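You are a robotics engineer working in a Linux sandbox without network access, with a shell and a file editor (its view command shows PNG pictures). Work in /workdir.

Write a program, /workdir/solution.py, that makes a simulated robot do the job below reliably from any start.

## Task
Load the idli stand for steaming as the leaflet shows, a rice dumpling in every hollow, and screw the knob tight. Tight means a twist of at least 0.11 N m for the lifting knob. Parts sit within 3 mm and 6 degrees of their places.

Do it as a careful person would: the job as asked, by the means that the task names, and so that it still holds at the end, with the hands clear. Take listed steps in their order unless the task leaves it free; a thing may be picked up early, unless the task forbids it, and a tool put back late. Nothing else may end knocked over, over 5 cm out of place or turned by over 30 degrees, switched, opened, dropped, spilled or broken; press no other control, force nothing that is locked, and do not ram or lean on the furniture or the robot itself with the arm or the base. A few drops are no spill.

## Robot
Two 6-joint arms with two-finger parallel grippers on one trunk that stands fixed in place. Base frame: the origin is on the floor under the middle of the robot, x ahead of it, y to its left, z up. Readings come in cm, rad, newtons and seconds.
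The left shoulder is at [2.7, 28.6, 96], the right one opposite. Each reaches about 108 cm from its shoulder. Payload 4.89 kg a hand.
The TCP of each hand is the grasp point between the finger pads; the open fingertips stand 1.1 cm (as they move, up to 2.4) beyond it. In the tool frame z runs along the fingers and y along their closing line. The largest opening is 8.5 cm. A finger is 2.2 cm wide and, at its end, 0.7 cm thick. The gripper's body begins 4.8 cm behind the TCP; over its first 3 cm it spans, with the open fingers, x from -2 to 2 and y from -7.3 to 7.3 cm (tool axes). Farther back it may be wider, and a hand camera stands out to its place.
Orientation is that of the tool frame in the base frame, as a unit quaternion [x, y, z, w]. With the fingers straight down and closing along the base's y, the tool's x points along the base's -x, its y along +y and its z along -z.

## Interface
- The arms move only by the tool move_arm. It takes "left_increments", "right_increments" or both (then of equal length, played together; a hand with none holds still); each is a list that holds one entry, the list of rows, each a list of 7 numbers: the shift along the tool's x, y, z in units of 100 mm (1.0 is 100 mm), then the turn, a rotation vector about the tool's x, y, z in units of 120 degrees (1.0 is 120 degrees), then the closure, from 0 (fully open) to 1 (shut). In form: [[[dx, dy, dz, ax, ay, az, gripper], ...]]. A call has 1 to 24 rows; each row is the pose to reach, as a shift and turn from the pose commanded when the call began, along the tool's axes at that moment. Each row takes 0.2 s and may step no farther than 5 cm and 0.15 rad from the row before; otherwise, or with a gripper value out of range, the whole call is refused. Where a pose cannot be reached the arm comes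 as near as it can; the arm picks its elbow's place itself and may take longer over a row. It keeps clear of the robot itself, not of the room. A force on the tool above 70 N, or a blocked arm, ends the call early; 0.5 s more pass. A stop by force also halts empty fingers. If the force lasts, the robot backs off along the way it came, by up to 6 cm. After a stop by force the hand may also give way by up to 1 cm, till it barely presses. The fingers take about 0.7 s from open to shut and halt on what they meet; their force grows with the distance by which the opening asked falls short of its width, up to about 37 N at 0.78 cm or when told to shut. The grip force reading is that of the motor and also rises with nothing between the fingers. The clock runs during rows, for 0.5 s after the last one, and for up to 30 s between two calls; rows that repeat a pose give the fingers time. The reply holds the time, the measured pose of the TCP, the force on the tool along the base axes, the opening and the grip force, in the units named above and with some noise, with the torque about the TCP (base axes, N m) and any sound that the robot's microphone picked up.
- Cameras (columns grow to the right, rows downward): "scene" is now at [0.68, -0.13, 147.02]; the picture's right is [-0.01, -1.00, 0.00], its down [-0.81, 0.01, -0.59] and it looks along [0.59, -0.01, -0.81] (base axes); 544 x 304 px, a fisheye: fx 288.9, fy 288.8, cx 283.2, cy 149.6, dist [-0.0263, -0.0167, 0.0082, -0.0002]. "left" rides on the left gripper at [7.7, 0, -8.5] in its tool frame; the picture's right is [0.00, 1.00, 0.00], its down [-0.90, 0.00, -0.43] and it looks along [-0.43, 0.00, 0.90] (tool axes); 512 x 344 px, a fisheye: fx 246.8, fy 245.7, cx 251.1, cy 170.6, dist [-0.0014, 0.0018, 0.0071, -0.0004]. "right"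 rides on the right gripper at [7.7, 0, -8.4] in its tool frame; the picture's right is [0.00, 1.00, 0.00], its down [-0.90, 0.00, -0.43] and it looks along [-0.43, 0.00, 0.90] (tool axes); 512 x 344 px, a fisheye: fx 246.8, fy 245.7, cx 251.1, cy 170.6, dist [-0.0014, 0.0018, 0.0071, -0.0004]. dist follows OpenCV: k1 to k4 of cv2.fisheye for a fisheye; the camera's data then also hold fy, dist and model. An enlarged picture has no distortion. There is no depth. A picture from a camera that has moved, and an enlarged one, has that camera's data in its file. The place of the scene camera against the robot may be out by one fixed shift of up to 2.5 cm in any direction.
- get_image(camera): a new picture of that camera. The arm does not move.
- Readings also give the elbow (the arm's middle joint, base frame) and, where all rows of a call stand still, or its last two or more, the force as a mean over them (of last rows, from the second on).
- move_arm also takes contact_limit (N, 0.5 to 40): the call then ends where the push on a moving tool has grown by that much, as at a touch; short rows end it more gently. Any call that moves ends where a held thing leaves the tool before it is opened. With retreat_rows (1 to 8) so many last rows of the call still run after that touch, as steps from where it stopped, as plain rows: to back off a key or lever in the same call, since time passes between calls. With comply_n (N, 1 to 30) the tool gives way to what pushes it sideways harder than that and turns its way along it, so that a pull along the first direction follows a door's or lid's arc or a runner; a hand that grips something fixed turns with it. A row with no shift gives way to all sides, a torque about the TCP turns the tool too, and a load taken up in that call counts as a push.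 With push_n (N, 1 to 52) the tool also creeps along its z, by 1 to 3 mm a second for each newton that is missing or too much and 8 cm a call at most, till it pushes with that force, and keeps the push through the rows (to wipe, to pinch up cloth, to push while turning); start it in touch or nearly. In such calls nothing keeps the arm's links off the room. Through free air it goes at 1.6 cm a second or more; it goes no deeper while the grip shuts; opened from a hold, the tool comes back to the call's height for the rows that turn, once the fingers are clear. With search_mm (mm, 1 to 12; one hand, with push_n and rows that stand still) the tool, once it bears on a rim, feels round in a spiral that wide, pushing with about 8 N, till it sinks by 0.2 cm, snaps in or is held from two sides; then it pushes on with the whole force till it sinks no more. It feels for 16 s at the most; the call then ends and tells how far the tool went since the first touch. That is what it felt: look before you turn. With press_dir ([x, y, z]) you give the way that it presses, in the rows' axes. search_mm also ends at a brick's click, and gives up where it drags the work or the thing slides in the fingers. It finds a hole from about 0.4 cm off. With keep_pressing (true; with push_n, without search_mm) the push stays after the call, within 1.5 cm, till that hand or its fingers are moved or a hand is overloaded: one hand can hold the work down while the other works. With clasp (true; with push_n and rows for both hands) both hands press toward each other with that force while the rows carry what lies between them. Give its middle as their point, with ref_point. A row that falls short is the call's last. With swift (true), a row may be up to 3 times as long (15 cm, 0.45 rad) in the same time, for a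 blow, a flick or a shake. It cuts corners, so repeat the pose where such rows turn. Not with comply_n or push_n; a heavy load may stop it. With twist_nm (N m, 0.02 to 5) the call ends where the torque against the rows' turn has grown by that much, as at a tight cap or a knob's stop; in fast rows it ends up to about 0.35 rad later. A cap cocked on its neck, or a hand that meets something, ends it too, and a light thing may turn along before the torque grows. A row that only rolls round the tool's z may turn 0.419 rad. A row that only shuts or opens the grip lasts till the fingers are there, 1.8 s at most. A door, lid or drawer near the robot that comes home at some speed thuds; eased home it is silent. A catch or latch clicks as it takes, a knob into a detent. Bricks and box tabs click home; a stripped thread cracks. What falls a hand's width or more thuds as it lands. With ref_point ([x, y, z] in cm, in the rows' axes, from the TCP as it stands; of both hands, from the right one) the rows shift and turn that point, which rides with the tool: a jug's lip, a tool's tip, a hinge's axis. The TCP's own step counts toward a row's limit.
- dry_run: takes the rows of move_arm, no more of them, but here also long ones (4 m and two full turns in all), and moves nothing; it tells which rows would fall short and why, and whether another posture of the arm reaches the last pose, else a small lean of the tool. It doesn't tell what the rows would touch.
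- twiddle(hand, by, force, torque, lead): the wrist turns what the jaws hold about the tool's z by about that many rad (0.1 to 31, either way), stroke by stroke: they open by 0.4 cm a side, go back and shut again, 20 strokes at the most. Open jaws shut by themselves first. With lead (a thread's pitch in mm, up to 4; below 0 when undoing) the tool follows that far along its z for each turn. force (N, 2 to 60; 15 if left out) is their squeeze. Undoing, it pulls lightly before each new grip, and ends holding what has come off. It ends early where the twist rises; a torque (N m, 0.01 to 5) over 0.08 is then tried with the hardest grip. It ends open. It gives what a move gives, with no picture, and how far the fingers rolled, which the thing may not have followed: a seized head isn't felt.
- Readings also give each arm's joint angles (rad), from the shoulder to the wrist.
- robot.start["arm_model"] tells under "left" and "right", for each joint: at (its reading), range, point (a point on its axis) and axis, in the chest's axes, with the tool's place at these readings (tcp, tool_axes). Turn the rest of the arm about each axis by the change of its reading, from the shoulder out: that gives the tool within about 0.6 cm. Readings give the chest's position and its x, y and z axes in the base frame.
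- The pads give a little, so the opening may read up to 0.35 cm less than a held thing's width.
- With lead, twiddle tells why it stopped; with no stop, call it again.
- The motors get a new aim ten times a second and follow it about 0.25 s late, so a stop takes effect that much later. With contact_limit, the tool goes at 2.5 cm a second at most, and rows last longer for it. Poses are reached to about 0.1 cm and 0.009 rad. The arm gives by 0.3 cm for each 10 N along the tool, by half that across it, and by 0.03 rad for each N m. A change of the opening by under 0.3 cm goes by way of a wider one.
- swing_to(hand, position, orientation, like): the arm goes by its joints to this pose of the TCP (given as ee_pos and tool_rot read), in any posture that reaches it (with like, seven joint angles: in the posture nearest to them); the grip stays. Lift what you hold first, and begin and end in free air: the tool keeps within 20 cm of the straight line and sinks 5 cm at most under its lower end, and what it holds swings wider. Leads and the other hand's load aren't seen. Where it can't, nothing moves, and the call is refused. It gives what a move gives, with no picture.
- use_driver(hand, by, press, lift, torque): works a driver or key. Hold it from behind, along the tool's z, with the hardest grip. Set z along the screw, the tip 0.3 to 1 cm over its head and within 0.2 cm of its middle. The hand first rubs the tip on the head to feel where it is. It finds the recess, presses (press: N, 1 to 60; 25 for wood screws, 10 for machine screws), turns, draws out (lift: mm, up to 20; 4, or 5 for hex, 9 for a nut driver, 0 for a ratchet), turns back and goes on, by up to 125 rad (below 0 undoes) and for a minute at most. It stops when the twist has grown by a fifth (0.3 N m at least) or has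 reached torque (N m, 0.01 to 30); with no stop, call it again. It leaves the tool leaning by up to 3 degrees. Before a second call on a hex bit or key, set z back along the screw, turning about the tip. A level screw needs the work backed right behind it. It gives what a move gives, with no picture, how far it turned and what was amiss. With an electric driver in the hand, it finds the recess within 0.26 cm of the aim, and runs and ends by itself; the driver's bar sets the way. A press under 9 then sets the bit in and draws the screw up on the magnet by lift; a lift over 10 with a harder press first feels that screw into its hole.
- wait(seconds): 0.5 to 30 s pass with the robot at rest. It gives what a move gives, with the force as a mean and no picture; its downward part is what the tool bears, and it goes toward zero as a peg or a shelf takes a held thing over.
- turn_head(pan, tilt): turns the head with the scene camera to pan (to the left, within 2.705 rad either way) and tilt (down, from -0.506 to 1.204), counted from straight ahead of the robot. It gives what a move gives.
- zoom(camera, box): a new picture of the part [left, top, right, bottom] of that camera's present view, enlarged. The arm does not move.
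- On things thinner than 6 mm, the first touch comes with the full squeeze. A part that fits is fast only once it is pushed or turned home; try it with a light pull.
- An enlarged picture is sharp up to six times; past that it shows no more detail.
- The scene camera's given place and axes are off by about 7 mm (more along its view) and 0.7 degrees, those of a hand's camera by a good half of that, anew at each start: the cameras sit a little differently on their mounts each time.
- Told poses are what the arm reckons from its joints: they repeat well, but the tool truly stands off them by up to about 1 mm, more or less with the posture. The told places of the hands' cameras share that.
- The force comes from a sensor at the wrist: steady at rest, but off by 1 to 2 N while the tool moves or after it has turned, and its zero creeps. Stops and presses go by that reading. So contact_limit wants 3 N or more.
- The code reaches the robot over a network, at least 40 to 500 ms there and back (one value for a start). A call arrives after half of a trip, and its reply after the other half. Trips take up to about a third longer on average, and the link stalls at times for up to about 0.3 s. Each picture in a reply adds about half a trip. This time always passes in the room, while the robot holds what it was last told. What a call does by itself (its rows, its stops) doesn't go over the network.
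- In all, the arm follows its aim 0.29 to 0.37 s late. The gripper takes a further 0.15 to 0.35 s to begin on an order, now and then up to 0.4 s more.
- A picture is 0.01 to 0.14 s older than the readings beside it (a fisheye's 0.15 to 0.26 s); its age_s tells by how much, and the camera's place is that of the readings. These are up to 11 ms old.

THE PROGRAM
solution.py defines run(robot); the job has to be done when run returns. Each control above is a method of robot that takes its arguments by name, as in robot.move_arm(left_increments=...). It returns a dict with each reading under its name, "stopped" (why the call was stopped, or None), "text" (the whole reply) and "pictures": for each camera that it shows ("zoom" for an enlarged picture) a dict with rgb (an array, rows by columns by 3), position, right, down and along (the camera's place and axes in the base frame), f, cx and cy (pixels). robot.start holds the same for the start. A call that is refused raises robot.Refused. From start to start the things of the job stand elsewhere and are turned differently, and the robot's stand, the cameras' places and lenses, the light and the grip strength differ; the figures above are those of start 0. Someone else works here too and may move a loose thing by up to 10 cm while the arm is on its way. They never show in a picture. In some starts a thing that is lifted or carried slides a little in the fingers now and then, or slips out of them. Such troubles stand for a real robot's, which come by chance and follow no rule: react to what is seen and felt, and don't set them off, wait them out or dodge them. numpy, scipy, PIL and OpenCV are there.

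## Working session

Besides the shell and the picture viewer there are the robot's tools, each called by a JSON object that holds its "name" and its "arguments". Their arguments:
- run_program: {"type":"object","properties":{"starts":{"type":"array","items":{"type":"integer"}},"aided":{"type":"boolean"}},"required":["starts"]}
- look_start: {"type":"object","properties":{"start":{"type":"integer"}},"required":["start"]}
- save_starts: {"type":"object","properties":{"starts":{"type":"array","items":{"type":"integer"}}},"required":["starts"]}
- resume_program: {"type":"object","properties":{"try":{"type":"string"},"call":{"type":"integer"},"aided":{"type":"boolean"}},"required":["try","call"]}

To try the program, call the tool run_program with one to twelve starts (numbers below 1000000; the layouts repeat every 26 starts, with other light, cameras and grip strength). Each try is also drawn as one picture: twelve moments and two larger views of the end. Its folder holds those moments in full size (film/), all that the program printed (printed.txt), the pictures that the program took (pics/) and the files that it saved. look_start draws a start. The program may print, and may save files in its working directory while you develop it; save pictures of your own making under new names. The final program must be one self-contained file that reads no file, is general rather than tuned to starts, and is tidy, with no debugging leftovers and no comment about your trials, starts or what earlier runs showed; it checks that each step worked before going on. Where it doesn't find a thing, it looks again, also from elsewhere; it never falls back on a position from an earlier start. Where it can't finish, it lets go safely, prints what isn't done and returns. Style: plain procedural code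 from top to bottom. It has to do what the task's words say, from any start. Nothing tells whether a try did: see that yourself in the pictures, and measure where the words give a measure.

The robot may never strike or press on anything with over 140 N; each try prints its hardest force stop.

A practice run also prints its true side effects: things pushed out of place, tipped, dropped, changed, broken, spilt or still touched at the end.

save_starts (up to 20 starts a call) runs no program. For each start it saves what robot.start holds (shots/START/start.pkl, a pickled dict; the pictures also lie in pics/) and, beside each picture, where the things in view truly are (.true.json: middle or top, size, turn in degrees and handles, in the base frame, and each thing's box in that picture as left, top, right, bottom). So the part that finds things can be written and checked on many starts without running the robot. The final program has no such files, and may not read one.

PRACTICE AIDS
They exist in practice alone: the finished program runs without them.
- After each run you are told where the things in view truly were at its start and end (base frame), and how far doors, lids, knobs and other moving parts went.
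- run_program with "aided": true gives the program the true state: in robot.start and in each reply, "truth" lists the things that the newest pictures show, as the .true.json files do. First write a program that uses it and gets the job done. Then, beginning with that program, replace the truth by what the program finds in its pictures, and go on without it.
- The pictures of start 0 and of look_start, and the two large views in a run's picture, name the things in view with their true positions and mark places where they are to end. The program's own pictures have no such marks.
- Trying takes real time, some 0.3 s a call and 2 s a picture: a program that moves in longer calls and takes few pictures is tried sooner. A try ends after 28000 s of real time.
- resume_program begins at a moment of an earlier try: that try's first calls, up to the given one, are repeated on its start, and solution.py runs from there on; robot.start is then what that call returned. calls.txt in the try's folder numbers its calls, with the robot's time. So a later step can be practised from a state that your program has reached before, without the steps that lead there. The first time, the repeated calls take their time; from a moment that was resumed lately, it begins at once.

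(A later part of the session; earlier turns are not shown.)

```bash
cd /workdir && cat src/c_see.py src/d_find.py
```

```text
# ---------------------------------------------------------------- pictures and outlines

def prepared(raw, tool):
    """A picture with its told camera data and the tool's axes at that time."""
    logs = np.log(raw["rgb"].astype(np.float32) + 8)
    return {"told": (np.array(raw["position"]), np.array([raw["right"], raw["down"], raw["along"]]).T),
            "tool": tool, "rgb": raw["rgb"].astype(np.float32), "dist": raw.get("dist"),
            "focal": np.array([raw["f"], raw.get("fy", raw["f"])]), "centre": np.array([raw["cx"], raw["cy"]]),
            "colour": np.dstack([logs[..., 0] - logs[..., 1], logs[..., 1] - logs[..., 2], logs[..., 1]])}


def mounted(pic, mount):
    """The picture with the camera's shift and turn on its mount put right."""
    position, axes = pic["told"]
    pic["position"] = position + pic["tool"] @ mount[:3]
    pic["axes"] = Rotation.from_rotvec(pic["tool"] @ mount[3:]).as_matrix() @ axes
    return pic


def project(pic, points):
    local = (points - pic["position"]) @ pic["axes"]
    aside = np.hypot(local[..., 0], local[..., 1]) + 1e-9
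    angle = np.minimum(np.arctan2(aside, local[..., 2]), 1.5)
    if pic["dist"] is None:
        bent = np.tan(angle)
    else:
        bent = angle * np.polyval([*pic["dist"][::-1], 1], angle ** 2)
    return local[..., :2] * (bent / aside)[..., None] * pic["focal"] + pic["centre"]


def sample(pic, layer, points):
    """The values of a layer of the picture where the points appear; nan outside it."""
    pixels = project(pic, points).astype(np.float32).reshape(-1, 2)
    padded = np.pad(pixels, ((0, -len(pixels) % 512), (0, 0))).reshape(-1, 512, 2)
    values = cv2.remap(pic[layer], padded, None, cv2.INTER_LINEAR, borderValue=[np.nan] * 4)
    return values.reshape(padded.size // 2, -1)[:len(pixels)].reshape(points.shape[:-1] + pic[layer].shape[2:])


def round_ways(pic, centres, count):
    """Directions all round the line of sight to each centre."""
    sight = unit(centres - pic["position"])[..., None, :]
    across = unit(np.cross(sight, [0, 0, 1]))
    angles = np.linspace(0, 2 * np.pi, count, endpoint=False)[:, None]
    return np.cos(angles) * across + np.sin(angles) * np.cross(across, sight)


def outline(pic, kind, base, axes):
    """Points on the edges that a part shows, and the ways out across them, square to the line of sight."""
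    if kind == "dumpling":
        centre = base + [0, 0, BALL_H]
        ways = round_ways(pic, centre, 32)
        return centre + BALL_R * ways, ways
    eye, points, tangents = (pic["position"] - base) @ axes, [], []
    for x, y, radius, near, far, count in CIRCLES[kind]:
        out = bearing(np.linspace(0, 2 * np.pi, count, endpoint=False))
        circle = [x, y, 0] + radius * out
        circle[:, 2] = np.where(np.sum(out * (eye - circle), 1) > 0, near, far)
        crisp = (out @ unit(eye * [1, 1, 0]) < 0.3) | (kind != "knob")
        points.append(circle[crisp])
        tangents.append(np.cross([0, 0, 1], out[crisp]))
    points, tangents = np.concatenate(points), np.concatenate(tangents)
    return base + points @ axes.T, unit(np.cross(points - eye, tangents)) @ axes.T


def edge_offsets(pic, points, ways, reach):
    """For each point, how far along its way the strongest edge lies, and how strong it is."""
    steps = np.linspace(-reach, reach, 33)
    lines = points[:, None] + steps[:, None] * ways[:, None]
    values = np.sqrt(sample(pic, "rgb", lines))
    slope = np.nan_to_num(np.linalg.norm(values[:, 4:] - values[:, :-4], axis=2))
    peak = np.argmax(slope, 1)
    top = np.maximum(slope - 0.7 * slope.max(1, keepdims=True), 0) * (np.abs(np.arange(29) - peak[:, None]) <= 3)
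    return top @ steps[2:-2] / (top.sum(1) + 1e-9), slope.max(1)


def solve(design, offsets, weights, tolerance, stiffness=1e-3):
    """Least squares that disregards offsets far from the fit; also gives each one's agreement, 0 to 1."""
    agree = np.ones(len(offsets))
    for width in tolerance * np.array([4, 3, 2, 1.5, 1, 1, 1]):
        weighted = design * (weights * agree)[:, None]
        change = np.linalg.solve(weighted.T @ design + stiffness * np.eye(design.shape[1]), weighted.T @ offsets)
        agree = 1 / (1 + ((offsets - design @ change) / width) ** 2) ** 2
    return change, agree


def fit(pic, kind, base, axes, freedoms, reaches=(0.8, 0.45, 0.3, 0.3)):
    """Move a part till its edges lie on those of the picture, and tell what share of them does.

    Each freedom is a row [shift, turn about the base]; the longer the row, the more readily it is used.
    """
    for reach in reaches:
        points, ways = outline(pic, kind, base, axes)
        offsets, strengths = edge_offsets(pic, points, ways, reach)
        weights = np.minimum(strengths / 1.2, 1)
        design = np.hstack([ways, np.cross(points - base, ways)]) @ freedoms.T
        change, agree = solve(np.column_stack([design, np.full(len(ways), 0.2)]), offsets, weights,
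                              0.03 + reach / 5, 0.1)
        twist = change[:-1] @ freedoms
        base, axes = base + twist[:3], Rotation.from_rotvec(twist[3:]).as_matrix() @ axes
    return base, axes, np.mean(agree * (strengths > 0.35))


def fit_mount(pics, base):
    """The camera's shift and turn on its mount and the foot's place that agree best with all the pictures."""
    mount = np.zeros(6)
    for reach in (1.6, 0.9, 0.5, 0.4, 0.4):
        design, offsets, strengths = [], [], []
        for pic in pics:
            points, ways = outline(mounted(pic, mount), "foot", base, np.eye(3))
            levers = np.cross(points - pic["position"], ways) / 40
            design.append(np.column_stack([-ways @ pic["tool"], -levers @ pic["tool"], ways[:, :2], np.ones(len(ways))]))
            offset, strength = edge_offsets(pic, points, ways, reach)
            offsets.append(offset)
            strengths.append(strength)
        weights = np.minimum(np.concatenate(strengths) / 1.5, 1)
        change, agree = solve(np.vstack(design), np.concatenate(offsets), weights, 0.03 + reach / 5, 0.003)
        mount, base = mount + change[:6] / [1, 1, 1, 40, 40, 40], base + [*change[6:8], 0]
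    return mount, base, (agree * (weights > 0.25)).reshape(len(pics), -1).mean(1).min()


def turned(yaw):
    return Rotation.from_rotvec([0, 0, yaw]).as_matrix()


def yaw_of(axes):
    return np.arctan2(axes[1, 0] - axes[0, 1], axes[0, 0] + axes[1, 1])


def hollows_of(base, axes, height=FACE_H):
    return base + (HOLLOW_OUT * bearing(THIRD * np.arange(3)) + [0, 0, height]) @ axes.T


def hollows_yaw(pic, base):
    """The turn of a level plate at which its hollows are most darkly rimmed."""
    yaws = np.arange(0, THIRD, 2 * DEG)
    centres = np.array([hollows_of(base, turned(yaw)) for yaw in yaws])[:, :, None]
    out = bearing(np.linspace(0, 2 * np.pi, 24, endpoint=False))
    inner, outer = [sample(pic, "colour", centres + (HOLLOW_R + step) * out)[..., 2] for step in (-0.25, 0.25)]
    return yaws[np.argmax(np.nan_to_num(np.clip(outer - inner, -0.04, 0.12)).sum((1, 2)))]


def plate_pose(pic, base):
    """The place, axes and quality of a level plate that lies near base."""
    base = fit(pic, "rim", base, np.eye(3), SLIDE)[0]
    return fit(pic, "plate", base, turned(hollows_yaw(pic, base)), SLIDE_AND_TURN, (0.45, 0.3, 0.3))
# ---------------------------------------------------------------- finding things on the table

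def ramp(values, low, high):
    return np.clip((values - low) / (high - low), 0, 1)


def table_grid(height, step=CELL):
    xs, ys = np.arange(*AREA_X, step), np.arange(*AREA_Y, step)
    return np.stack(np.meshgrid(xs, ys, [TABLE + height], indexing="ij"), -1)[:, :, 0]


def table_colour(pics):
    """The colour of the red table top in this camera's pictures."""
    colours = np.concatenate([sample(pic, "colour", table_grid(0, 1.0)).reshape(-1, 3) for pic in pics])
    return np.median(colours[colours[:, 0] > np.nanmedian(colours[:, 0])], 0)


def toned(pic, table):
    """Add layers that tell from 0 to 1 how much each pixel looks like steel or like one of the small parts."""
    red, green, light = np.moveaxis(pic["colour"] - table, -1, 0)
    pale = -red / 0.49
    yellow = green + 0.17 * pale
    pic["steel"] = ramp(pale, 0.45, 0.85) * ramp(light, -0.3, 0.1)
    pic["dumpling"] = ramp(pale, 0.45, 0.75) * ramp(light, 0.0, 0.4) * (0.4 + 0.6 * ramp(yellow, 0.01, 0.06))
    pic["spacer"] = ramp(yellow, 0.12, 0.35) * ramp(light, -1.3, -0.8)
    pic["knob"] = ramp(pale, 0.4, 0.7) * (1 - ramp(light, 0.0, 0.3))
    pic["redness"], pic["yellow"] = red + light, yellow
    pic["thing"] = np.maximum(ramp(pale, 0.35, 0.7), pic["spacer"])
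    return pic


def covered(pics, layer, points):
    """The least value that the pictures show for the points: bare table in any one view clears a point."""
    return np.nan_to_num(np.fmin.reduce([sample(pic, layer, points) for pic in pics]))


def peaks(scores, points, apart, least, count):
    """The best points, at least so far apart, each with its score."""
    found, scores = [], scores.copy()
    while len(found) < count and scores.size and scores.max() > least:
        best = np.unravel_index(np.argmax(scores), scores.shape)
        found.append((points[best].copy(), scores[best]))
        scores[np.linalg.norm(points[..., :2] - points[best][:2], axis=-1) < apart] = -1
    return found


def around(point, reach, step):
    """A level grid of points within reach of a point."""
    steps = step * np.arange(-int(reach / step), int(reach / step) + 1)
    shifts = np.stack(np.meshgrid(steps, steps, [0]), -1).reshape(-1, 3)
    return point + shifts[np.linalg.norm(shifts, axis=1) <= reach]


def find_round(pic, kind, base, reach):
    """The place, axes and quality of the plate or the stand's foot that fits best within reach of base."""
    radius, height = (PLATE_R, FACE_H) if kind == "plate" else (FOOT_R, FOOT_H)
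    bases, out = around(base, reach, 0.3), bearing(np.linspace(0, 2 * np.pi, 40, endpoint=False))
    inner, outer = [np.sqrt(sample(pic, "rgb", bases[:, None] + [0, 0, height] + (radius + step) * out))
                    for step in (-0.3, 0.3)]
    scores = np.nan_to_num(np.minimum(np.linalg.norm(outer - inner, axis=2), 2)).mean(1)
    poses = [plate_pose(pic, at) if kind == "plate" else fit(pic, kind, at, np.eye(3), SLIDE)
             for at, _ in peaks(scores, bases, 1.2, -0.5, 4)]
    return max(poses, key=lambda pose: pose[2])


def hollow_scores(pic, base, axes, knob=False):
    """For each hollow of a plate, how much it shows a cream ball lit from above; nan where it is hidden."""
    scores = []
    for nest in hollows_of(base, axes, NEST_H):
        centre = nest + [0, 0, BALL_H]
        rings = centre + BALL_R * np.multiply.outer([0.4, 0.6, 0.8, 1.0], round_ways(pic, centre, 24))
        cream, light = np.percentile(sample(pic, "yellow", rings[:3]), 80), sample(pic, "colour", rings)[..., 2]
        shading = np.median(light[:2, 2:11]) - np.median(light[2:, 16:21])
        roundness = fit(pic, "dumpling", nest, np.eye(3), SLIDE, (0.45, 0.3))[2]
        to_knob = base + np.outer([3.5, 5.5], [0, 0, 1]) - centre
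        hidden = knob and np.linalg.norm(np.cross(to_knob, unit(centre - pic["position"])), axis=1).min() < 2.4
        scores.append(np.nan if hidden else 10 * cream + roundness + shading / 4)
    return np.array(scores)


def shape_scores(steel, outside):
    """How well steel fills a shape and ends at its border; outside gives the distance out of the shape."""
    distance = outside(*np.meshgrid(*[np.arange(-24, 24.01, CELL)] * 2, indexing="ij"))
    inner, outer = (distance < -0.2) & (distance > -2.5), (distance > 0.2) & (distance < 1.6)
    return cv2.filter2D(steel, -1, inner / inner.sum() - outer / outer.sum(), borderType=cv2.BORDER_CONSTANT)


def find_discs(pics, radius, height, count, free=None):
    grid = table_grid(height)
    scores = shape_scores(covered(pics, "steel", grid), lambda x, y: np.hypot(x, y) - radius)
    return peaks(scores if free is None else scores * free(grid), grid, 1.7 * radius, 0.55, count)


def find_box(pics, half_depth, half_width, height):
    grid = table_grid(height)
    steel, found = covered(pics, "steel", grid), []
    for turn in np.arange(-18, 19, 3) * DEG:
        scores = shape_scores(steel, lambda x, y: outside_box(x, y, [0, 0, turn, half_depth, half_width]))
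        found += [(score, [*at[:2], turn, half_depth, half_width]) for at, score in peaks(scores, grid, 1, 0.45, 1)]
    return max(found)[1] if found else None


def find_wall(pics):
    """The y of the table's right edge, which the wall stands close behind."""
    grid = table_grid(0)
    bare = np.mean(1 - covered(pics, "thing", grid)[grid[:, 0, 0] < 105], 0) > 0.5
    runs = np.convolve(bare, np.ones(8), "valid") == 8
    return grid[0, np.argmax(runs), 1]


def blob_scores(pic, kind, centres):
    """How much more a round patch of the part's size looks like the part than its surroundings do."""
    ways, radius = round_ways(pic, centres, 14), BLOB[kind][0]
    core, inner, outer = [centres[:, None] + share * radius * ways for share in (0.4, 0.85, 1.25)]
    if kind == "knob":
        darker = ramp(sample(pic, "redness", outer) - sample(pic, "redness", inner), 0.05, 0.4)
        return darker.mean(1) * (sample(pic, "thing", core).mean(1) + sample(pic, kind, inner).mean(1)) / 2
    core, inner, outer = [sample(pic, kind, ring).mean(1) for ring in (core, inner, outer)]
    return (core + 2 * inner) / 3 - outer


def on_support(job, points):
    """The points set down on the table, or on the tray's floor where they are over it."""
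    points = points.copy()
    points[..., 2] = TABLE
    if job["tray"] is not None:
        points[..., 2] += TRAY_FLOOR * (outside_box(points[..., 0], points[..., 1], job["tray"]) < -0.5)
    return points


def find_small(pics, kind, bases, count):
    """The likeliest of these places for so many small parts of a kind."""
    bases = bases[covered(pics, "thing", bases + [0, 0, BLOB[kind][1]]) > 0.2]
    if not (len(bases) and count):
        return []
    by_place = {}
    for pic in pics:
        scores = blob_scores(pic, kind, bases + [0, 0, BLOB[kind][1]])
        by_place.setdefault(tuple(pic["position"].round()), []).append(scores)
    scores = np.array([np.fmax.reduce(part) for part in by_place.values()])
    mean = np.nansum(scores, 0) / np.maximum(np.isfinite(scores).sum(0), 1)
    scores = np.nan_to_num(np.fmax.reduce(scores) + 2 * mean) / 3
    return [base for base, _ in peaks(scores, bases, 1.9 * BLOB[kind][0] + 0.2, 0.2, count)]
```

```bash
cd /workdir && cat src/e_plan.py src/f_look.py
```

```text
# ---------------------------------------------------------------- planning

def next_part(job):
    """The leaflet's order: a plate, its three dumplings, then a spacer, or the knob on the third plate."""
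    if job["plates"] == job["spacers"]:
        return "plate"
    if len(job["filled"]) < 3:
        return "dumpling"
    if job["plates"] < 3:
        return "spacer"
    return None if job["knobs"] else "knob"


def used(job, kind):
    """How many parts of a kind are on the stand."""
    return 3 * max(job["plates"] - 1, 0) + len(job["filled"]) if kind == "dumpling" else job[kind + "s"]


def seat(job):
    """Where the underside of the next part on the rod comes to rest; the knob stays up on the thread's start."""
    height = COLLAR_H + PLATE_H * job["plates"] + SPACER_H * job["spacers"] + THREAD_H * (job["plates"] == 3)
    return job["stand"] + [0, 0, height]


def top_plate(job):
    return job["stand"] + [0, 0, COLLAR_H + TIER * (job["plates"] - 1)]


def handy_yaw(job):
    """The turn of a plate that points one hollow at the right arm, so that none lies behind the rod."""
    way = shoulder("right") - job["stand"]
    return np.arctan2(way[1], way[0])


def part_posts(kind, base):
    shapes = {"dumpling": [(0, BALL_H, BALL_R)], "spacer": [(HUB_R, SPACER_H, 0)], "knob": [(KNOB_R, KNOB_H, 0)],
              "plate": [(PLATE_R, 1.5, 0), (HUB_R, PLATE_H, 0)], "foot": [(FOOT_R, FOOT_H, 0), (ROD_R, ROD_H, 0)]}
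    return [[base[0], base[1], radius, base[2] + top, rounding] for radius, top, rounding in shapes[kind]]


def obstacles(job, without=None):
    """Everything on the table that is round, as posts, but for one loose thing, the stand or the knob on it."""
    posts = [post for thing in job["things"] if thing is not without
             for post in part_posts(thing["kind"], thing["base"])]
    if without != "stand":
        posts += part_posts("foot", job["stand"])
    if job["knobs"] and without != "knob":
        posts += part_posts("knob", seat(job))
    if job["plates"] and without != "stand":
        posts += part_posts("plate", top_plate(job) - [0, 0, 1.2])[:1]
        for nest in hollows_of(top_plate(job), turned(job["yaw"]), NEST_H)[sorted(job["filled"])]:
            posts += part_posts("dumpling", nest)
    return posts


def opening_for(kind):
    return GRIP[kind][2] + 2 * PLAY


def grip_poses(kind, base, headings, leans):
    return poses_at(base + [0, 0, GRIP[kind][1]], GRIP[kind][0], headings, leans)


def grip_scores(job, hand, kind, poses, rise, posts):
    """How well the open hand can go down to each grip from a height and shut; over 0 if it can."""
    spare = np.minimum(posture(hand, poses)[0], posture(hand, raised(poses, rise))[0])
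    scores = np.full(len(poses), -9.0)
    reached = np.flatnonzero(spare > 0.3)
    if len(reached):
        poses, balls = poses[reached], hand_balls(opening_for(kind))
        room = np.min([clearance(job, hand, raised(poses, height), balls, posts) for height in (0, 2, 5, 8, rise)]
                      + [clearance(job, hand, poses, hand_balls(GRIP[kind][2]), posts) + 0.2], 0)
        scores[reached] = np.where(room > 0.05, 1 + np.minimum(room, 0.7), room - 0.05) - 0.1 / spare[reached]
    return scores


def rate_grips(job, hand, kind, base, rise, leans, posts):
    """Grips on a part for each lean and heading, with their scores; those that strain the arm least are preferred."""
    poses = grip_poses(kind, base, straight_heading(hand, base) + HEADINGS, leans)
    scores = grip_scores(job, hand, kind, poses, rise, posts).reshape(len(leans), -1)
    dislike = 0.02 * np.arange(len(leans)) + np.maximum(leans - 38 * DEG, 0)
    return poses.reshape(len(leans), -1, 5), scores - 0.12 * np.abs(HEADINGS) - dislike[:, None]


def rise_over_rod(kind, base):
    """How far over its place a part must be for it and the fingertips to clear the rod."""
    return TABLE + ROD_H + 1.3 - base[2]


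def plan_transfer(job, hand, kind, thing, target, turn=None):
    """The best grip at a thing and at its target, at one lean, with its score (over 0: it can be done).

    With turn, the heading is to change by that much, give or take thirds of a circle.
    """
    leans = np.array(LEANS[kind]) * DEG
    picks, pick_scores = rate_grips(job, hand, kind, thing["base"], HOVER, leans, obstacles(job, thing))
    puts, put_scores = rate_grips(job, hand, kind, target, rise_over_rod(kind, target), leans, obstacles(job, thing))
    a, b = pick_scores[:, :, None], put_scores[:, None]
    scores = 0.8 * np.minimum(a, b) + 0.1 * (a + b)
    if turn is not None:
        left = np.abs(wrap(turn - puts[:, None, :, 3] + picks[:, :, None, 3], THIRD))
        scores = scores * np.where(scores > 0, np.where(left < 2.1 * DEG, 1, 0.4 - 0.3 * left), 1)
    lean, pick, put = np.unravel_index(np.argmax(scores), scores.shape)
    return scores[lean, pick, put], picks[lean, pick], puts[lean, put]


def load_balls(kind, lean):
    """The part in the hand as balls in the tool frame."""
    balls = {"dumpling": [[0, 0, BALL_H, BALL_R]], "spacer": [[0, 0, 1.0, 1.3]], "knob": [[0, 0, 1.8, 1.9]]}.get(kind)
    if balls is None:
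        spokes = bearing(np.arange(24) * 15 * DEG)
        balls = [[*(share * (PLATE_R - 0.7) * out + [0, 0, 0.8]), 0.9] for out in spokes for share in (0.5, 1)]
    balls = np.array(balls, float)
    balls[:, :3] = GRIP[kind][0] + (balls[:, :3] - [0, 0, GRIP[kind][1]]) @ axes_of(np.array([0, 0, 0, 0, lean]))
    return balls


def plan_way(job, hand, start, goal, balls, posts):
    """A clear way between two poses. By choice it is low at the lower end and level for some way at the higher one."""
    low, high = sorted([start, goal], key=lambda pose: pose[2])
    corner = high + (low - high) * min(20 / (gap(low, high) + 1e-6), 1)
    corner[2] = high[2]
    bends = np.array([corner, (corner + high) / 2][::1 if low is start else -1])
    needed = min(1.5, *clearance(job, hand, np.array([start, goal]), balls, posts)) - 0.1
    chance = np.random.default_rng(0)
    for spread in np.linspace(0, 1, 600):
        way = bends + spread * (chance.normal(size=(2, 5)) * [12, 12, 7, 0.4, 0.15] + [-8, 0, 3, 0, 0])
        path = along_path([start, *way, goal], 1.5)
        if (way[:, 2].min() >= low[2] and way[:, 0].min() > 40 and posture(hand, path)[0].min() > 0
                and clearance(job, hand, path, balls, posts).min() > needed):
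            return [*way, goal]
    raise RuntimeError(f"there is no clear way for the {hand} hand")


def stand_spot(job):
    """The nearest free spot where both arms reach the stand and one can turn the knob; its own place if that will do."""
    spots = np.vstack([job["stand"], table_grid(0, 0.5).reshape(-1, 3)])
    left, right = [np.hypot(*(spots - shoulder(hand))[:, :2].T) for hand in ("left", "right")]
    strain = np.maximum(left - 100, 0) + np.maximum(right - 92, 0)
    margin = np.min([104.5 - left, 96 - right, UPRIGHT_REACH - np.minimum(left, right), spots[:, 0] - 68], 0)
    if margin[0] > -0.6:
        return spots[0]
    room, shift = distances(job, spots, obstacles(job, "stand")), np.hypot(*(spots - job["stand"])[:, :2].T)
    cost = shift + 3 * np.maximum(shift - 4.3, 0) + 1.5 * strain + 3 * np.maximum(PLATE_R + 2.2 - room, 0)
    return spots[np.argmin(np.where((margin > 0) & (room > PLATE_R + 0.3), cost, np.inf))]
# ---------------------------------------------------------------- looking about

def look(job, hand, box=None):
    robot = job["robot"]
    reply = robot.get_image(camera=hand) if box is None else robot.zoom(camera=hand, box=box)
    pic = mounted(prepared(reply["pictures"][hand if box is None else "zoom"], tool_axes(job, hand)), job["mount"][hand])
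    return toned(pic, job["table"][hand]) if hand in job["table"] else pic


def holding(job):
    return job["held"] is not None and abs(job["now"][job["hand"] + "_grip_width"] - GRIP[job["held"]][2]) < 0.35


def go(job, hand, poses):
    """Move through free air."""
    stopped = move(job, hand, poses)
    if job["held"] and not holding(job):
        raise RuntimeError(f"the {job['held']} slipped out of the fingers")
    if stopped:
        raise RuntimeError(f"the {hand} hand was stopped on its way")


def travel(job, hand, goal):
    """Take the hand and its load to a pose on a clear way."""
    start, balls = pose_of(job, hand), hand_balls(job["now"][hand + "_grip_width"])
    if gap(start, goal) < 0.3 and np.abs(start - goal)[2:].max() < 0.2:
        return
    if job["held"] and hand == job["hand"]:
        balls = np.vstack([balls, load_balls(job["held"], goal[4])])
    go(job, hand, plan_way(job, hand, start, goal, balls, obstacles(job)))


def take_over(job, hand):
    """Make room for this hand, and go by its own measure of the stand."""
    travel(job, OTHER[hand], REST[OTHER[hand]])
    job["stand"] = job["axis"].get(hand, job["stand"])


def view(job, hand, target, aside, lean, slant, height):
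    """A picture of a target from that side, slant (in degrees) and height, or from as near to there as the arm gets."""
    balls, posts = hand_balls(FULL_OPENING), obstacles(job)
    for easing in np.linspace(0, 1, 21):
        heading = straight_heading(hand, target) + aside * DEG * (1 - easing)
        eye = target + [0, 0, height] - bearing(heading) * height * np.tan((slant + easing * (58 - slant)) * DEG)
        pose = poses_at(eye, CAMERA, heading, (lean + easing * (40 - lean)) * DEG)
        if posture(hand, pose)[0][0] > 1 and clearance(job, hand, pose, balls, posts)[0] > 2:
            travel(job, hand, pose[0])
            break
    return look(job, hand)


def stand_is_at(job, base, share=1.0):
    shift = share * (base - job["stand"]) * [1, 1, 0]
    job["stand"] = job["stand"] + shift
    job["axis"] = {hand: axis + shift for hand, axis in job["axis"].items()}


def take_stock(job, pics):
    """Note where the tray and the loose parts are. Places where a part was sought in vain are doubted."""
    job["tray"], job["things"] = find_box(pics, TRAY_SIDE / 2, TRAY_SIDE / 2, 1.0) or job["tray"], []

    def free(points):
        x, y = points[..., 0], points[..., 1]
        clear = (y > job["wall"] + 1) & (x > 59) & (x < 120)
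        if job["leaflet"] is not None:
            clear &= outside_box(x - 8, y, np.add(job["leaflet"], [0, 0, 0, 8, 0])) > 0.8
        for centre in [thing["base"] for thing in job["things"] if thing["kind"] == "plate"]:
            clear &= np.hypot(x - centre[0], y - centre[1]) > PLATE_R
        return clear & (np.hypot(x - job["stand"][0], y - job["stand"][1]) > FOOT_R + 0.5)

    grid = on_support(job, table_grid(0, 0.3))
    for kind in COUNT:
        loose, missed = COUNT[kind] - used(job, kind), job["missed"][kind]
        if kind == "plate":
            found = [max((plate_pose(pic, centre - [0, 0, FACE_H]) for pic in pics), key=lambda pose: pose[2])[:2]
                     for centre, _ in find_discs(pics, PLATE_R, FACE_H, loose + len(missed), free)]
        else:
            bases = grid[free(grid) & (grid[..., 1] < 38)]
            found = [(base, np.eye(3)) for base in find_small(pics, kind, bases, loose and loose + len(missed))]
        for rank, (base, axes) in enumerate(found):
            doubt = sum(gap(base, place) < 1.5 for place in missed) + 0.5 * (rank >= loose)
            job["things"].append({"kind": kind, "base": base, "yaw": yaw_of(axes), "doubt": doubt})


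def close_pictures(job):
    """Pictures of all parts of the table from above, with the fingers blanked out."""
    pics = []
    for hand, spots in SURVEY_SPOTS.items():
        take_over(job, hand)
        for spot in spots:
            pic = view(job, hand, np.array([*spot, TABLE]), 0, 18, 25, 33)
            pic["rgb"][FINGERS_ROW:] = pic["colour"][FINGERS_ROW:] = np.nan
            pics.append(toned(pic, job["table"][hand]))
    return pics


def first_look(job):
    """Find the wall, the leaflet and the bare stand in enlarged pictures from the hands' places of rest."""
    for hand in SIDE:
        go(job, hand, [raised(pose_of(job, hand), 5), REST[hand]])
    pics = []
    for hand in SIDE:
        own = [look(job, hand, box) for box in SURVEY_BOXES[hand]]
        job["table"][hand] = table_colour(own)
        pics += [toned(pic, job["table"][hand]) for pic in own]
    job["wall"], job["leaflet"] = find_wall(pics), find_box(pics, LEAFLET_DEPTH / 2, LEAFLET_WIDTH / 2, 0)
    found = find_discs(pics, FOOT_R, FOOT_H, 1) or find_discs(close_pictures(job), FOOT_R, FOOT_H, 1)
    if not found:
        raise RuntimeError("the stand was not found")
    stand_is_at(job, found[0][0])


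def calibrate(job, hand):
    """Find how the hand's camera sits on its mount, and the stand's axis, from views of the foot from several sides."""
    take_over(job, hand)
    pics = {}
    for side in CALIBRATION_VIEWS * 3:
        pics[side] = view(job, hand, job["stand"], *side)
        base, _, quality = find_round(pics[side], "foot", job["stand"], 11)
        if quality > 0.45 and gap(base, job["stand"]) > 2:
            stand_is_at(job, base)
            pics = {}
        if len(pics) == len(CALIBRATION_VIEWS):
            mount, base, quality = fit_mount(list(pics.values()), job["stand"])
            if quality > 0.55 and np.abs(mount[:3]).max() < 2:
                job["mount"][hand], job["axis"][hand], job["stand"] = mount, base, base
                return
    raise RuntimeError("the stand's foot could not be measured")


def measure(job, pic, thing):
    """Set a loose thing's place from a close picture. Tells whether it is there."""
    kind = thing["kind"]
    if kind == "plate":
        base, axes, quality = find_round(pic, kind, thing["base"], 2)
    else:
        found = find_small([pic], kind, on_support(job, around(thing["base"], 2, 0.125)), 1)
        if not found:
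            return False
        starts, reaches = (around(found[0], 1.6, 0.3), (0.3, 0.3)) if kind == "spacer" else (found, (0.6, 0.4, 0.3))
        base, axes, quality = max((fit(pic, kind, at, np.eye(3), SLIDE, reaches) for at in starts),
                                  key=lambda pose: pose[2])
    if quality > 0.42:
        thing.update(base=base, yaw=yaw_of(axes))
    return quality > 0.42


def check_stand(job, pic):
    """Make sure that the stand is where it was, and follow small shifts. Gives its top plate's place and axes."""
    if job["plates"]:
        base, axes, quality = fit(pic, "plate", top_plate(job), turned(job["yaw"]), ROCK)
    else:
        base, axes, quality = fit(pic, "foot", job["stand"], np.eye(3), SLIDE)
    covered_up = job["held"] == "plate"
    if quality < (0.1 if covered_up else 0.25) or gap(base, job["stand"]) > 0.8:
        raise RuntimeError("the stand is not seen where it was")
    if not covered_up:
        stand_is_at(job, base, 1 - 0.15 / max(gap(base, job["stand"]), 0.15))
        job["yaw"] += wrap(yaw_of(axes) - job["yaw"])
    return base, axes


def count_if_on_rod(job, pic, kind):
    """Look for the next plate, spacer or knob in its place on the rod, and count it if it is there."""
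    if kind == "plate":
        base, axes, quality = find_round(pic, kind, seat(job), 0.9)
        there = quality > 0.34 and gap(base, job["stand"]) < 1.2
        if there:
            job["below"] += wrap(job["yaw"] - job["below"], THIRD) / max(job["plates"], 1)
            job.update(yaw=yaw_of(axes), filled=set(), turns=0)
    else:
        scores = blob_scores(pic, kind, around(seat(job) + [0, 0, BLOB[kind][1]], 0.8, 0.2))
        there = np.nan_to_num(scores).max() > (0.58 if kind == "knob" else 0.18)
    job[kind + "s"] += bool(there)
    return there


def inspect_stand(job, hand):
    """Find the stand from above, even if it has been moved, and see what is on it."""
    take_over(job, hand)
    job["knobs"], scores = 0, []
    for aside in (0, 45, -45, 20, -20):
        pic = view(job, hand, top_plate(job) if job["plates"] else job["stand"], aside, 20, 32, 27)
        awaited = "knob" if job["plates"] == 3 and not job["knobs"] else next_part(job)
        if awaited in ("plate", "spacer", "knob") and not job["held"]:
            count_if_on_rod(job, pic, awaited)
        if job["plates"]:
            base, axes, quality = fit(pic, "plate", *find_round(pic, "plate", top_plate(job), 11)[:2], ROCK, (0.4, 0.3))
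        else:
            base, axes, quality = find_round(pic, "foot", job["stand"], 11)
        if quality < 0.3:
            continue
        turn, moved = wrap(yaw_of(axes) - job["yaw"], THIRD), gap(base, job["stand"]) > 1
        job["yaw"], job["below"] = job["yaw"] + turn, job["below"] + turn * moved
        stand_is_at(job, base, 1 if moved else 1 / (len(scores) + 1))
        scores = [] if moved else scores + [hollow_scores(pic, base, turned(job["yaw"]), job["knobs"])]
        if len(scores) == 2:
            if job["plates"] > job["spacers"]:
                mean = (np.fmax(*scores) + np.fmin(*scores)) / 2
                job["filled"] = {*job["filled"], *np.flatnonzero(mean > FILLED)} - {*np.flatnonzero(mean < FILLED - 0.1)}
            return
    raise RuntimeError("the stand was not found")
```

```bash
cd /workdir && cat src/g_work.py; cat dev_trace.py; cat dig.py; cat logs.py
```

```text
# ---------------------------------------------------------------- handling

def let_go(job, pose):
    """Open the fingers a little and draw the hand straight up to a pose."""
    set_fingers(job, job["hand"], opening_for(job["held"]) - 0.3)
    job["held"] = None
    go(job, job["hand"], [pose])


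def take_hold(job, hand, kind, pose):
    """Go down gently to a grip from above it and shut the fingers."""
    job["hand"], start = hand, pose_of(job, hand)
    go(job, hand, [raised(pose, 4)])
    job["held"] = kind
    if not move(job, hand, [pose], step=1, contact_limit=5) or pose_of(job, hand)[2] < pose[2] + 0.25:
        set_fingers(job, hand, GRIP[kind][2] - (0.6 if kind == "dumpling" else 1.5))
    if not holding(job):
        let_go(job, start)
        raise RuntimeError(f"the fingers did not get hold of the {kind}")


def lower(job, pose, limit=6):
    """Let the load down till it bears on something. Gives how far over the pose that was."""
    move(job, job["hand"], [raised(pose, -0.4)], step=1, contact_limit=limit)
    return pose_of(job, job["hand"])[2] - pose[2]


def choose(job, kind, target, yaw):
    """The two grips, the hand and the thing for the next part; things near the stand go first."""
    things = sorted((thing for thing in job["things"] if thing["kind"] == kind),
                    key=lambda thing: (thing["doubt"], gap(thing["base"], job["stand"])))
    plans = []
    for thing in things:
        for hand in ("left", "right") if kind == "plate" else ("right", "left"):
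            turn = None if yaw is None else yaw - thing["yaw"]
            plans.append((*plan_transfer(job, hand, kind, thing, target, turn), hand, thing))
            if plans[-1][0] > 1.45:
                break
        if max(plan[0] for plan in plans) > 1:
            break
    best = max(plans, key=lambda plan: plan[0] / (1 + 8 * plan[-1]["doubt"]), default=[0])
    if best[0] <= 0:
        raise RuntimeError(f"no {kind} was found where a hand can take it")
    return best[1:]


def fetch(job, kind, target, yaw=None):
    """Pick up a part for a place on the stand. Gives the heading and lean to put it there with."""
    for _ in range(5):
        pick, put, hand, thing = choose(job, kind, target, yaw)
        take_over(job, hand)
        set_fingers(job, hand, opening_for(kind))
        travel(job, hand, raised(pick, HOVER))
        expected = thing["base"]
        if not measure(job, look(job, hand), thing):
            job["missed"][kind].append(expected)
            raise RuntimeError(f"the {kind} is not where it was seen")
        pick = grip_poses(kind, thing["base"], pick[3], pick[4])
        score = grip_scores(job, hand, kind, pick, HOVER, obstacles(job, thing))[0]
        if gap(expected, thing["base"]) < (0.8 if score > 1.2 else 0.2):
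            break
    job["missed"][kind].append(thing["base"])
    take_hold(job, hand, kind, pick[0])
    job["missed"][kind].pop()
    job["things"], job["origin"] = [other for other in job["things"] if other is not thing], thing["base"]
    go(job, hand, [raised(pick[0], 5)])
    if yaw is not None:
        put[3] += np.clip(wrap(yaw - thing["yaw"] - put[3] + pick[0, 3], THIRD), -3 * DEG, 3 * DEG)
    return put[3:]


def set_down(job):
    """Put the load back on the table, at the free spot nearest to where it came from."""
    hand, kind = job["hand"], job["held"]
    take_over(job, hand)
    radius, lean = PLATE_R if kind == "plate" else KNOB_R, pose_of(job, hand)[4:]
    spots = on_support(job, around(job["origin"], 30, 1.5))
    spots = spots[(distances(job, spots, obstacles(job)) > radius + 0.3) & (spots[:, 0] > 60 + radius) & (spots[:, 1] < 38)]
    for spot in sorted(spots, key=lambda spot: gap(spot, job["origin"])):
        poses, scores = rate_grips(job, hand, kind, spot, HOVER, lean, obstacles(job))
        if scores.max() > 0.8:
            pose = poses[0, np.argmax(scores)]
            travel(job, hand, raised(pose, 5))
            if lower(job, pose, 4) < 1.2:
                return let_go(job, raised(pose, HOVER))
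            job["things"].append({"kind": "dumpling", "base": spot, "doubt": 1})
            break
    raise RuntimeError(f"the {kind} could not be set down")


def find_rod(job, kind, pose):
    """Lower a part on to the rod, feeling for it where it does not go on at once. Tells whether it reached its seat."""
    hand, short = job["hand"], lower(job, pose)
    if kind == "knob":
        highest = short
        for ahead, aside in DABS[1:3] + DABS:
            if short < max(0.28, highest - 0.28) or not holding(job):
                return holding(job)
            spot = pose + [*(ahead * bearing(pose[3]) + aside * bearing(pose[3] + np.pi / 2)), 0, 0]
            go(job, hand, [raised(pose_of(job, hand), highest + 0.4 - short), raised(spot, highest + 0.4)])
            short = lower(job, spot)
            highest = max(highest, short)
        return False
    for width in (5, 9):
        if short < 0.6 or not holding(job):
            break
        down = tool_axes(job, hand).T @ [0, 0, -1]
        send(job, hand, [[0] * 6] * 3, push_n=6, search_mm=width, press_dir=down.tolist())
        short = lower(job, np.array([*pose_of(job, hand)[:2], *pose[2:]]))
    return short < 1.2 and holding(job)


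def thread(job, kind):
    """Put a plate, a spacer or the knob on the rod."""
    yaw = job["yaw"] if job["plates"] else handy_yaw(job)
    grip = fetch(job, kind, seat(job), yaw if kind == "plate" else None)
    hand, rise = job["hand"], rise_over_rod(kind, seat(job))
    travel(job, hand, raised(grip_poses(kind, seat(job), *grip)[0], rise))
    check_stand(job, look(job, hand))
    pose = grip_poses(kind, seat(job), *grip)[0]
    go(job, hand, [raised(pose, rise - 0.6)])
    if not find_rod(job, kind, pose):
        raise RuntimeError(f"the {kind} did not go on the rod")
    let_go(job, np.array([*pose_of(job, hand)[:2], pose[2] + max(rise, 7), *grip]))
    job["rolled"], pic = 0.0, look(job, hand)
    if not count_if_on_rod(job, pic, kind):
        raise RuntimeError(f"the {kind} is not seen on the rod")
    job["grip"] = grip - [job["yaw"], 0]
    check_stand(job, pic)


def askew(job):
    """The turn that would bring the top plate's hollows over those below, if it is worth making now."""
    if job["plates"] == job["spacers"] or job["knobs"] or job["turns"] >= 6:
        return 0
    if job["plates"] == 1:
        turn, bearable = wrap(handy_yaw(job) - job["yaw"], THIRD), (20, 35, 60, 60)
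    else:
        turn, bearable = wrap(job["below"] - job["yaw"], THIRD), (1.5, 5, 2.5, 2)
    return turn if abs(turn) > bearable[len(job["filled"])] * DEG else 0


def turn_plate(job):
    """Turn the top plate on the rod. Its hub has eight flats; gripping two of them squarely does not disturb it."""
    job["turns"] += 1
    turn, rise = np.clip(askew(job), -30 * DEG, 30 * DEG), max(rise_over_rod("plate", top_plate(job)), 7)
    square, lean, plans = job["grip"][0] + job["yaw"], job["grip"][1], []
    for hand in SIDE:
        straight = straight_heading(hand, job["stand"])
        headings = square + 3 * DEG * (np.round((straight - square) / (3 * DEG)) + np.arange(-32, 33))
        ends = [grip_poses("plate", top_plate(job), headings + part, lean) for part in (0, turn / 2, turn)]
        scores = np.min([grip_scores(job, hand, "plate", poses, rise, obstacles(job)) for poses in ends], 0)
        dislike = 2 * np.abs(wrap(headings - square, 45 * DEG)) + 0.1 * np.abs(headings - straight)
        scores = np.where(scores > 0, scores + 1 - dislike + 0.3 * (hand == job["hand"]), -1)
        plans.append((scores.max(), hand, headings[np.argmax(scores)]))
    score, hand, heading = max(plans)
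    if score < 0:
        return
    take_over(job, hand)
    pick, put = grip_poses("plate", top_plate(job), [heading, heading + turn], lean)
    set_fingers(job, hand, opening_for("plate"))
    travel(job, hand, raised(pick, rise))
    take_hold(job, hand, "plate", pick)
    move(job, hand, along_path([pick, raised(put, 0.1)], 1, 0.04))
    let_go(job, raised(put, rise))
    job["yaw"] += turn
    check_stand(job, look(job, hand))
    job["grip"] = put[3:] - [job["yaw"], 0]


def fill_hollow(job):
    """Lay a dumpling in the empty hollow that is farthest away."""
    nests = hollows_of(top_plate(job), turned(job["yaw"]), NEST_H + DROP)
    number = max({0, 1, 2} - job["filled"], key=lambda number: gap(nests[number], shoulder("right")))
    grip = fetch(job, "dumpling", nests[number])
    hand, rise = job["hand"], rise_over_rod("dumpling", nests[number])
    travel(job, hand, raised(grip_poses("dumpling", nests[number], *grip)[0], rise))
    nest = hollows_of(*check_stand(job, look(job, hand)), NEST_H + DROP)[number]
    pose = grip_poses("dumpling", nest, *grip)[0]
    go(job, hand, [raised(pose, rise)])
    short = lower(job, raised(pose, 0.4), 4) + 0.4
    if 2 < short < 4 and holding(job):
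        job["filled"].add(number)
    if short > 1 or not holding(job):
        raise RuntimeError("the dumpling did not get down to its hollow")
    let_go(job, raised(pose, max(rise, 9)))
    job["filled"].add(number)
    pic = look(job, hand)
    if hollow_scores(pic, *check_stand(job, pic), job["knobs"])[number] < FILLED:
        raise RuntimeError("the dumpling is not seen in its hollow")


def shift_stand(job, spot):
    """Lift the stand by its rod and set it a little nearer, where both arms can work on it."""
    leans, posts, plans = np.array(LEANS["foot"]) * DEG, obstacles(job, "stand"), []
    above = [0, 0, np.clip(seat(job)[2] - TABLE - 10.4, 0, 3.4)]
    for hand in job["axis"]:
        picks, here = rate_grips(job, hand, "foot", job["stand"] + above, 7, leans, posts)
        there = rate_grips(job, hand, "foot", spot + above, 7, leans, posts)[1]
        best = np.unravel_index(np.argmax(np.minimum(here, there)), here.shape)
        plans.append((np.minimum(here, there)[best], hand, tuple(picks[best][3:])))
    score, hand, grip = max(plans)
    if score <= 0:
        raise RuntimeError("the stand is out of reach")
    take_over(job, hand)
    set_fingers(job, hand, opening_for("foot"))
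    travel(job, hand, raised(grip_poses("foot", job["stand"] + above, *grip)[0], 7))
    check_stand(job, look(job, hand))
    pick, put = [grip_poses("foot", base + above, *grip)[0] for base in (job["stand"], spot)]
    swept = job["stand"] + np.linspace(0, 1, 20)[:, None] * (spot - job["stand"])
    lift = 1.0 if distances(job, swept, posts).min() > (PLATE_R if job["plates"] else FOOT_R) + 0.3 else 4.5
    take_hold(job, hand, "foot", pick)
    move(job, hand, [raised(pick, lift), raised(put, lift)], step=0.6)
    if holding(job):
        lower(job, np.array([*pose_of(job, hand)[:2], *put[2:]]))
    stand_is_at(job, job["stand"] + (pose_of(job, hand) - pick)[:3])
    let_go(job, raised(pose_of(job, hand), 7))
    inspect_stand(job, hand)


def twist_after(job, hand, turn):
    """Turn the upright hand a little clockwise and read the twist on it."""
    send(job, hand, [[0, 0, 0, 0, 0, turn / THIRD]] * (3 if turn else 1))
    return job["now"][hand + "_ft_torque"][2]


def screw_knob(job):
    """Run the knob down its thread, then turn it on in small steps till the mean of the twists read is enough."""
    sunk = [0, 0, 0.1 - min(job["rolled"] * PITCH_MM / (20 * np.pi), THREAD_H)]
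    posts = obstacles(job, "knob")
    plans = [(hand, *rate_grips(job, hand, "knob", seat(job) + sunk, 4.5, np.zeros(1), posts)) for hand in SIDE]
    hand, poses, scores = max(plans, key=lambda plan: plan[2].max())
    grip = poses[0, np.argmax(scores), 3:]
    take_over(job, hand)
    job["hand"] = hand
    set_fingers(job, hand, opening_for("knob"))
    travel(job, hand, raised(grip_poses("knob", seat(job) + sunk, *grip)[0], 4.5))
    check_stand(job, look(job, hand))
    if move(job, hand, grip_poses("knob", seat(job) + sunk, *grip), step=1, contact_limit=5):
        raise RuntimeError("the fingers did not get round the knob")
    for _ in range(6):
        job["now"] = job["robot"].twiddle(hand=hand, by=14, force=15, torque=0.07, lead=PITCH_MM)
        job["rolled"] += job["now"]["fingers rolled"]
        seated = "twist" in (job["now"]["stopped"] or "") and job["rolled"] > 25
        if seated:
            break
    set_fingers(job, hand, opening_for("knob"))
    if not seated:
        raise RuntimeError("the knob did not run down its thread")
    go(job, hand, [np.array([*pose_of(job, hand)[:3], grip[0] + 0.4, 0])])
    zero = np.mean([twist_after(job, hand, 0) for _ in range(4)])
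    job["held"], twists = "knob", [0.0] * 4
    set_fingers(job, hand, GRIP["knob"][2] - 1.5)
    while len(twists) < 26 and holding(job) and np.mean(twists[-4:]) < TWIST_AIM:
        twists.append(twist_after(job, hand, 0.04) - zero)
    job["tight"] = np.convolve(twists, np.full(4, 0.25)).max() > TWIST_LEAST
    let_go(job, raised(pose_of(job, hand), 5))
    if not job["tight"]:
        raise RuntimeError("the knob did not come tight")


# ---------------------------------------------------------------- the job

def free_hand(job):
    """Open a hand that has lost its load, and draw it up clear of the rod."""
    hand = job["hand"]
    if job["held"] and not holding(job):
        set_fingers(job, hand, opening_for(job["held"]))
        job["held"] = None
    pose = pose_of(job, hand)
    if pose[2] < TABLE + ROD_H + 7:
        move(job, hand, [raised(pose, TABLE + ROD_H + 7 - pose[2])])


def get_bearings(job):
    """Find the stand and everything loose, at the start and after any setback."""
    free_hand(job)
    if job["axis"]:
        hands = [hand for hand in ("right", "left") if hand in job["axis"] and not (job["held"] and hand == job["hand"])]
        inspect_stand(job, hands[0])
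    else:
        first_look(job)
        calibrate(job, "right")
    if job["held"]:
        set_down(job)
    if next_part(job):
        take_stock(job, close_pictures(job))


def next_step(job):
    spot, kind = stand_spot(job), next_part(job)
    if kind and gap(spot, job["stand"]) > 0 and job["shifts"] < 4:
        job["shifts"] += 1
        shift_stand(job, spot)
    elif "left" not in job["axis"]:
        calibrate(job, "left")
    elif askew(job):
        turn_plate(job)
    elif kind == "dumpling":
        fill_hollow(job)
    elif kind:
        thread(job, kind)
    else:
        screw_knob(job)


def load_stand(job):
    """Work step by step; after a setback look at everything anew. Gives the last setback if too many come in a row."""
    setbacks, sure, most = 0, False, 0
    while not job["tight"]:
        try:
            if not sure:
                get_bearings(job)
            sure = True
            next_step(job)
        except (RuntimeError, job["robot"].Refused) as trouble:
            setbacks, sure = setbacks + 1, False
            if setbacks == PATIENCE:
                return trouble
            print(f"Looking again, as {trouble}.")
        done = sum(used(job, kind) for kind in COUNT)
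        if done > most:
            setbacks, most = 0, done
    return None


def run(robot):
    job = {"robot": robot, "now": robot.start, "closure": {"left": 0, "right": 0}, "hand": "left", "held": None,
           "mount": {hand: np.zeros(6) for hand in SIDE}, "table": {}, "axis": {},
           "wall": -68.0, "leaflet": None, "tray": None, "things": [], "origin": None,
           "missed": {kind: [] for kind in COUNT},
           "stand": np.array([200, 0, TABLE]), "shifts": 0, "plates": 0, "spacers": 0, "knobs": 0, "filled": set(),
           "yaw": 0.0, "below": 0.0, "turns": 0, "grip": np.array([0, 36 * DEG]), "rolled": 0.0, "tight": False}
    trouble = load_stand(job)
    if trouble:
        missing = ", ".join(f"{COUNT[kind] - used(job, kind)} {kind}" for kind in COUNT if used(job, kind) < COUNT[kind])
        print(f"Not done, as {trouble}. The knob is not tight. Parts not on the stand: {missing or 'none'}.")
    try:
        if holding(job):
            above = pose_of(job, job["hand"])
            lower(job, raised(above, TABLE + 2 - above[2]), 4)
            let_go(job, above)
        free_hand(job)
        for hand in SIDE:
            travel(job, hand, REST[hand])
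    except (RuntimeError, robot.Refused) as trouble:
        print(f"The hands are not back at rest, as {trouble}.")
import pickle,sys,builtins,traceback
TR=open('trace.txt','w')
def print(*a):
    builtins.print(*a,file=TR);TR.flush()
    if a and str(a[0]).startswith(('Not','Looking','The hands')): builtins.print(*a)
LOG=[];TRUTH=[[]]
def _fmt(v):
    if isinstance(v,np.ndarray):
        if v.shape==(5,): return '[%.1f %.1f %.2f h%.0f l%.0f]'%(*v[:3],*(v[3:]/DEG))
        if v.shape==(3,3): return '(yaw %.1f tilt %.1f)'%(yaw_of(v)/DEG,np.arccos(min(v[2,2],1))/DEG)
        return str(np.round(v,2))
    if isinstance(v,(float,np.floating)): return '%.2f'%v
    if isinstance(v,dict) and 'told' in v: return ''
    if isinstance(v,dict): return _fmt(v['base']) if 'base' in v else ''
    if isinstance(v,(tuple,list)): return ' '.join(filter(None,map(_fmt,v)))[:160]
    if callable(v): return ''
    return str(v).replace('the force on the tool changed by as much as was asked; the commanded pose now l','contact|').split('|')[0][:130]
JOB=[None]
def _trace(name,only=None):
    if name not in globals(): return
    f=globals()[name]
    def g(*a,**k):
        if isinstance(a[0],dict) and 'robot' in a[0]: JOB[0]=a[0]
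        r=f(*a,**k)
        if only is None or only(r): print('%6.1f #%d'%(JOB[0]['now']['time'],ROBOT[0].n),name,*(['q%.2f'%QUAL[0]] if name in('measure','check_stand','count_if_on_rod') else []),_fmt([x for x in a if not isinstance(x,list)]),'->',_fmt(r))
        return r
    globals()[name]=g
for n in 'take_stock measure check_stand take_hold lower choose fit_mount count_if_on_rod hollow_scores find_round set_down turn_plate shift_stand twist_after'.split(): _trace(n)
for n in ('send',): _trace(n,lambda r:r)
_fit=fit
def fit(*a,**k):
    r=_fit(*a,**k);QUAL[0]=r[2];return r
QUAL=[0]
ROBOT=[None]
class Spy:
    def __init__(s,r): s.r=r;s.n=0;s.start=r.start;s.Refused=r.Refused
    def __getattr__(s,name):
        f=getattr(s.r,name)
        def g(**k):
            r=f(**k);s.n+=1
            if name=='twiddle': print('   twiddle',r['stopped'],r.get('fingers rolled'),r[k['hand']+'_ee_pos'],r[k['hand']+'_ft_torque'],r[k['hand']+'_wrist_force'])
            if r.get('sound') or 'sound' in r['text']: print('   SOUND',[l for l in r['text'].split('\n') if 'sound' in l])
            if name in('get_image','zoom'):
                j=JOB[0];p={a:b for a,b in list(r['pictures'].values())[0].items() if a!='rgb'}
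                fr=sys._getframe(2);fr=fr.f_back if fr.f_code.co_name=='view' else fr;T=r.get('truth') or []
                LOG.append(dict(tag=fr.f_code.co_name,n=s.n,cam=k['camera'],pic=p,truth=T,
                    now={a:b for a,b in j['now'].items() if a not in('pictures','text','truth','arm_model')},
                    job=pickle.loads(pickle.dumps({a:b for a,b in j.items() if a not in('robot','now')}))))
                if j['held'] and name=='get_image' and k['camera']==j['hand']:
                    h=k['camera'];P=np.array(j['now'][h+'_ee_pos']);A=tool_axes(j,h);kd=j['held']
                    c=[t for t in T if kd in t['name']]
                    if c:
                        t=min(c,key=lambda t:np.linalg.norm(np.array(t['centre'])-P))
                        nom=P+A@GRIP[kd][0]+[0,0,dict(plate=1.4,spacer=.95,knob=1.75,dumpling=1.68,foot=7.55)[kd]-GRIP[kd][1]]
                        d=np.array(t['centre'])-nom;hd=pose_of(j,h)[3]
                        print('      held %s: ahead %.2f side %.2f up %.2f tilt %d yaw %d w %.2f'%(kd,d@bearing(hd),d@bearing(hd+np.pi/2),d[2],t['tilt'],t['yaw']-hd/DEG,j['now'][h+'_grip_width']))
                st=[t for t in T if t['name']=='stand foot']
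                if st and j['plates'] and name=='get_image':
                    c=np.array(st[0]['centre']);on=[t for t in T if gap(t['centre'],c)<8 and t['centre'][2]>top_plate(j)[2] and t is not st[0]]
                    if on and not j['held']: print('      true:',c[:2],*['| %s r%.1f z%.1f y%d t%d'%(t['name'].split()[1][:2],gap(t['centre'],c),t['centre'][2],t['yaw']-90 if 'plate' in t['name'] else np.degrees(np.arctan2(*(np.array(t['centre'])-c)[1::-1])),t['tilt']) for t in on])
            return r
        return g
_run=run
def run(robot):
    ROBOT[0]=Spy(robot)
    _ls=load_stand
    def ls(job):
        JOB[0]=job
        return _ls(job)
    globals()['load_stand']=ls
    try: _run(ROBOT[0])
    except Exception: builtins.print(traceback.format_exc()[-600:]);print(traceback.format_exc())
    finally:
        pickle.dump(LOG,open('log.pkl','wb'))
import sys,re,glob
for d in sys.argv[1:]:
    print('==',d)
    L=open(d+'/trace.txt').read().split('\n');prev=''
    for l in L:
        show=False
        m=re.search(r'held (\w+): ahead (\S+) side (\S+) up (\S+) tilt (\d+)',l)
        if m: show=max(abs(float(m[i])) for i in (2,3,4))>0.27 or int(m[5])>3
        elif re.search(r' lower .*-> (\S+)$',l): show=abs(float(l.split()[-1]))>0.25
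        elif ' send ' in l: show='contact' not in l and 'sank' not in l
        elif 'true:' in l or 'choose' in l and not l.endswith('None'): show=False
        elif re.search(r'None$|False$|SOUND|twiddle|Not |take_stock|Error|File',l): show=True
        if show: print(l[:170])
import pickle,glob,os,json,numpy as np
from PIL import Image
import core
from core import *
def entries(d):
    L=pickle.load(open(d+'/log.pkl','rb'))
    F=[f for f in sorted(glob.glob(d+'/pics/*.png')) if not os.path.basename(f).startswith('000')]
    assert len(F)==len(L),(d,len(F),len(L))
    for e,f in zip(L,F):
        e['file']=f;e['job']['now']=e['now']
    return L
def pic_of(e,mount=None):
    j=e['job'];h=e['cam']
    raw=dict(e['pic'],rgb=np.array(Image.open(e['file']).convert('RGB')))
    p=mounted(prepared(raw,tool_axes(j,h)),j['mount'][h] if mount is None else mount)
    return toned(p,j['table'][h]) if h in j['table'] else p
def foot(e):
    s=[t for t in e['truth'] if t['name']=='stand foot'];return s[0] if s else None
def on_stand(e,kind):
    s=foot(e)
    return sorted([t for t in e['truth'] if kind in t['name'] and s and gap(t['centre'],s['centre'])<(1 if kind!='dumpling' else 6)],key=lambda t:t['centre'][2])
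```

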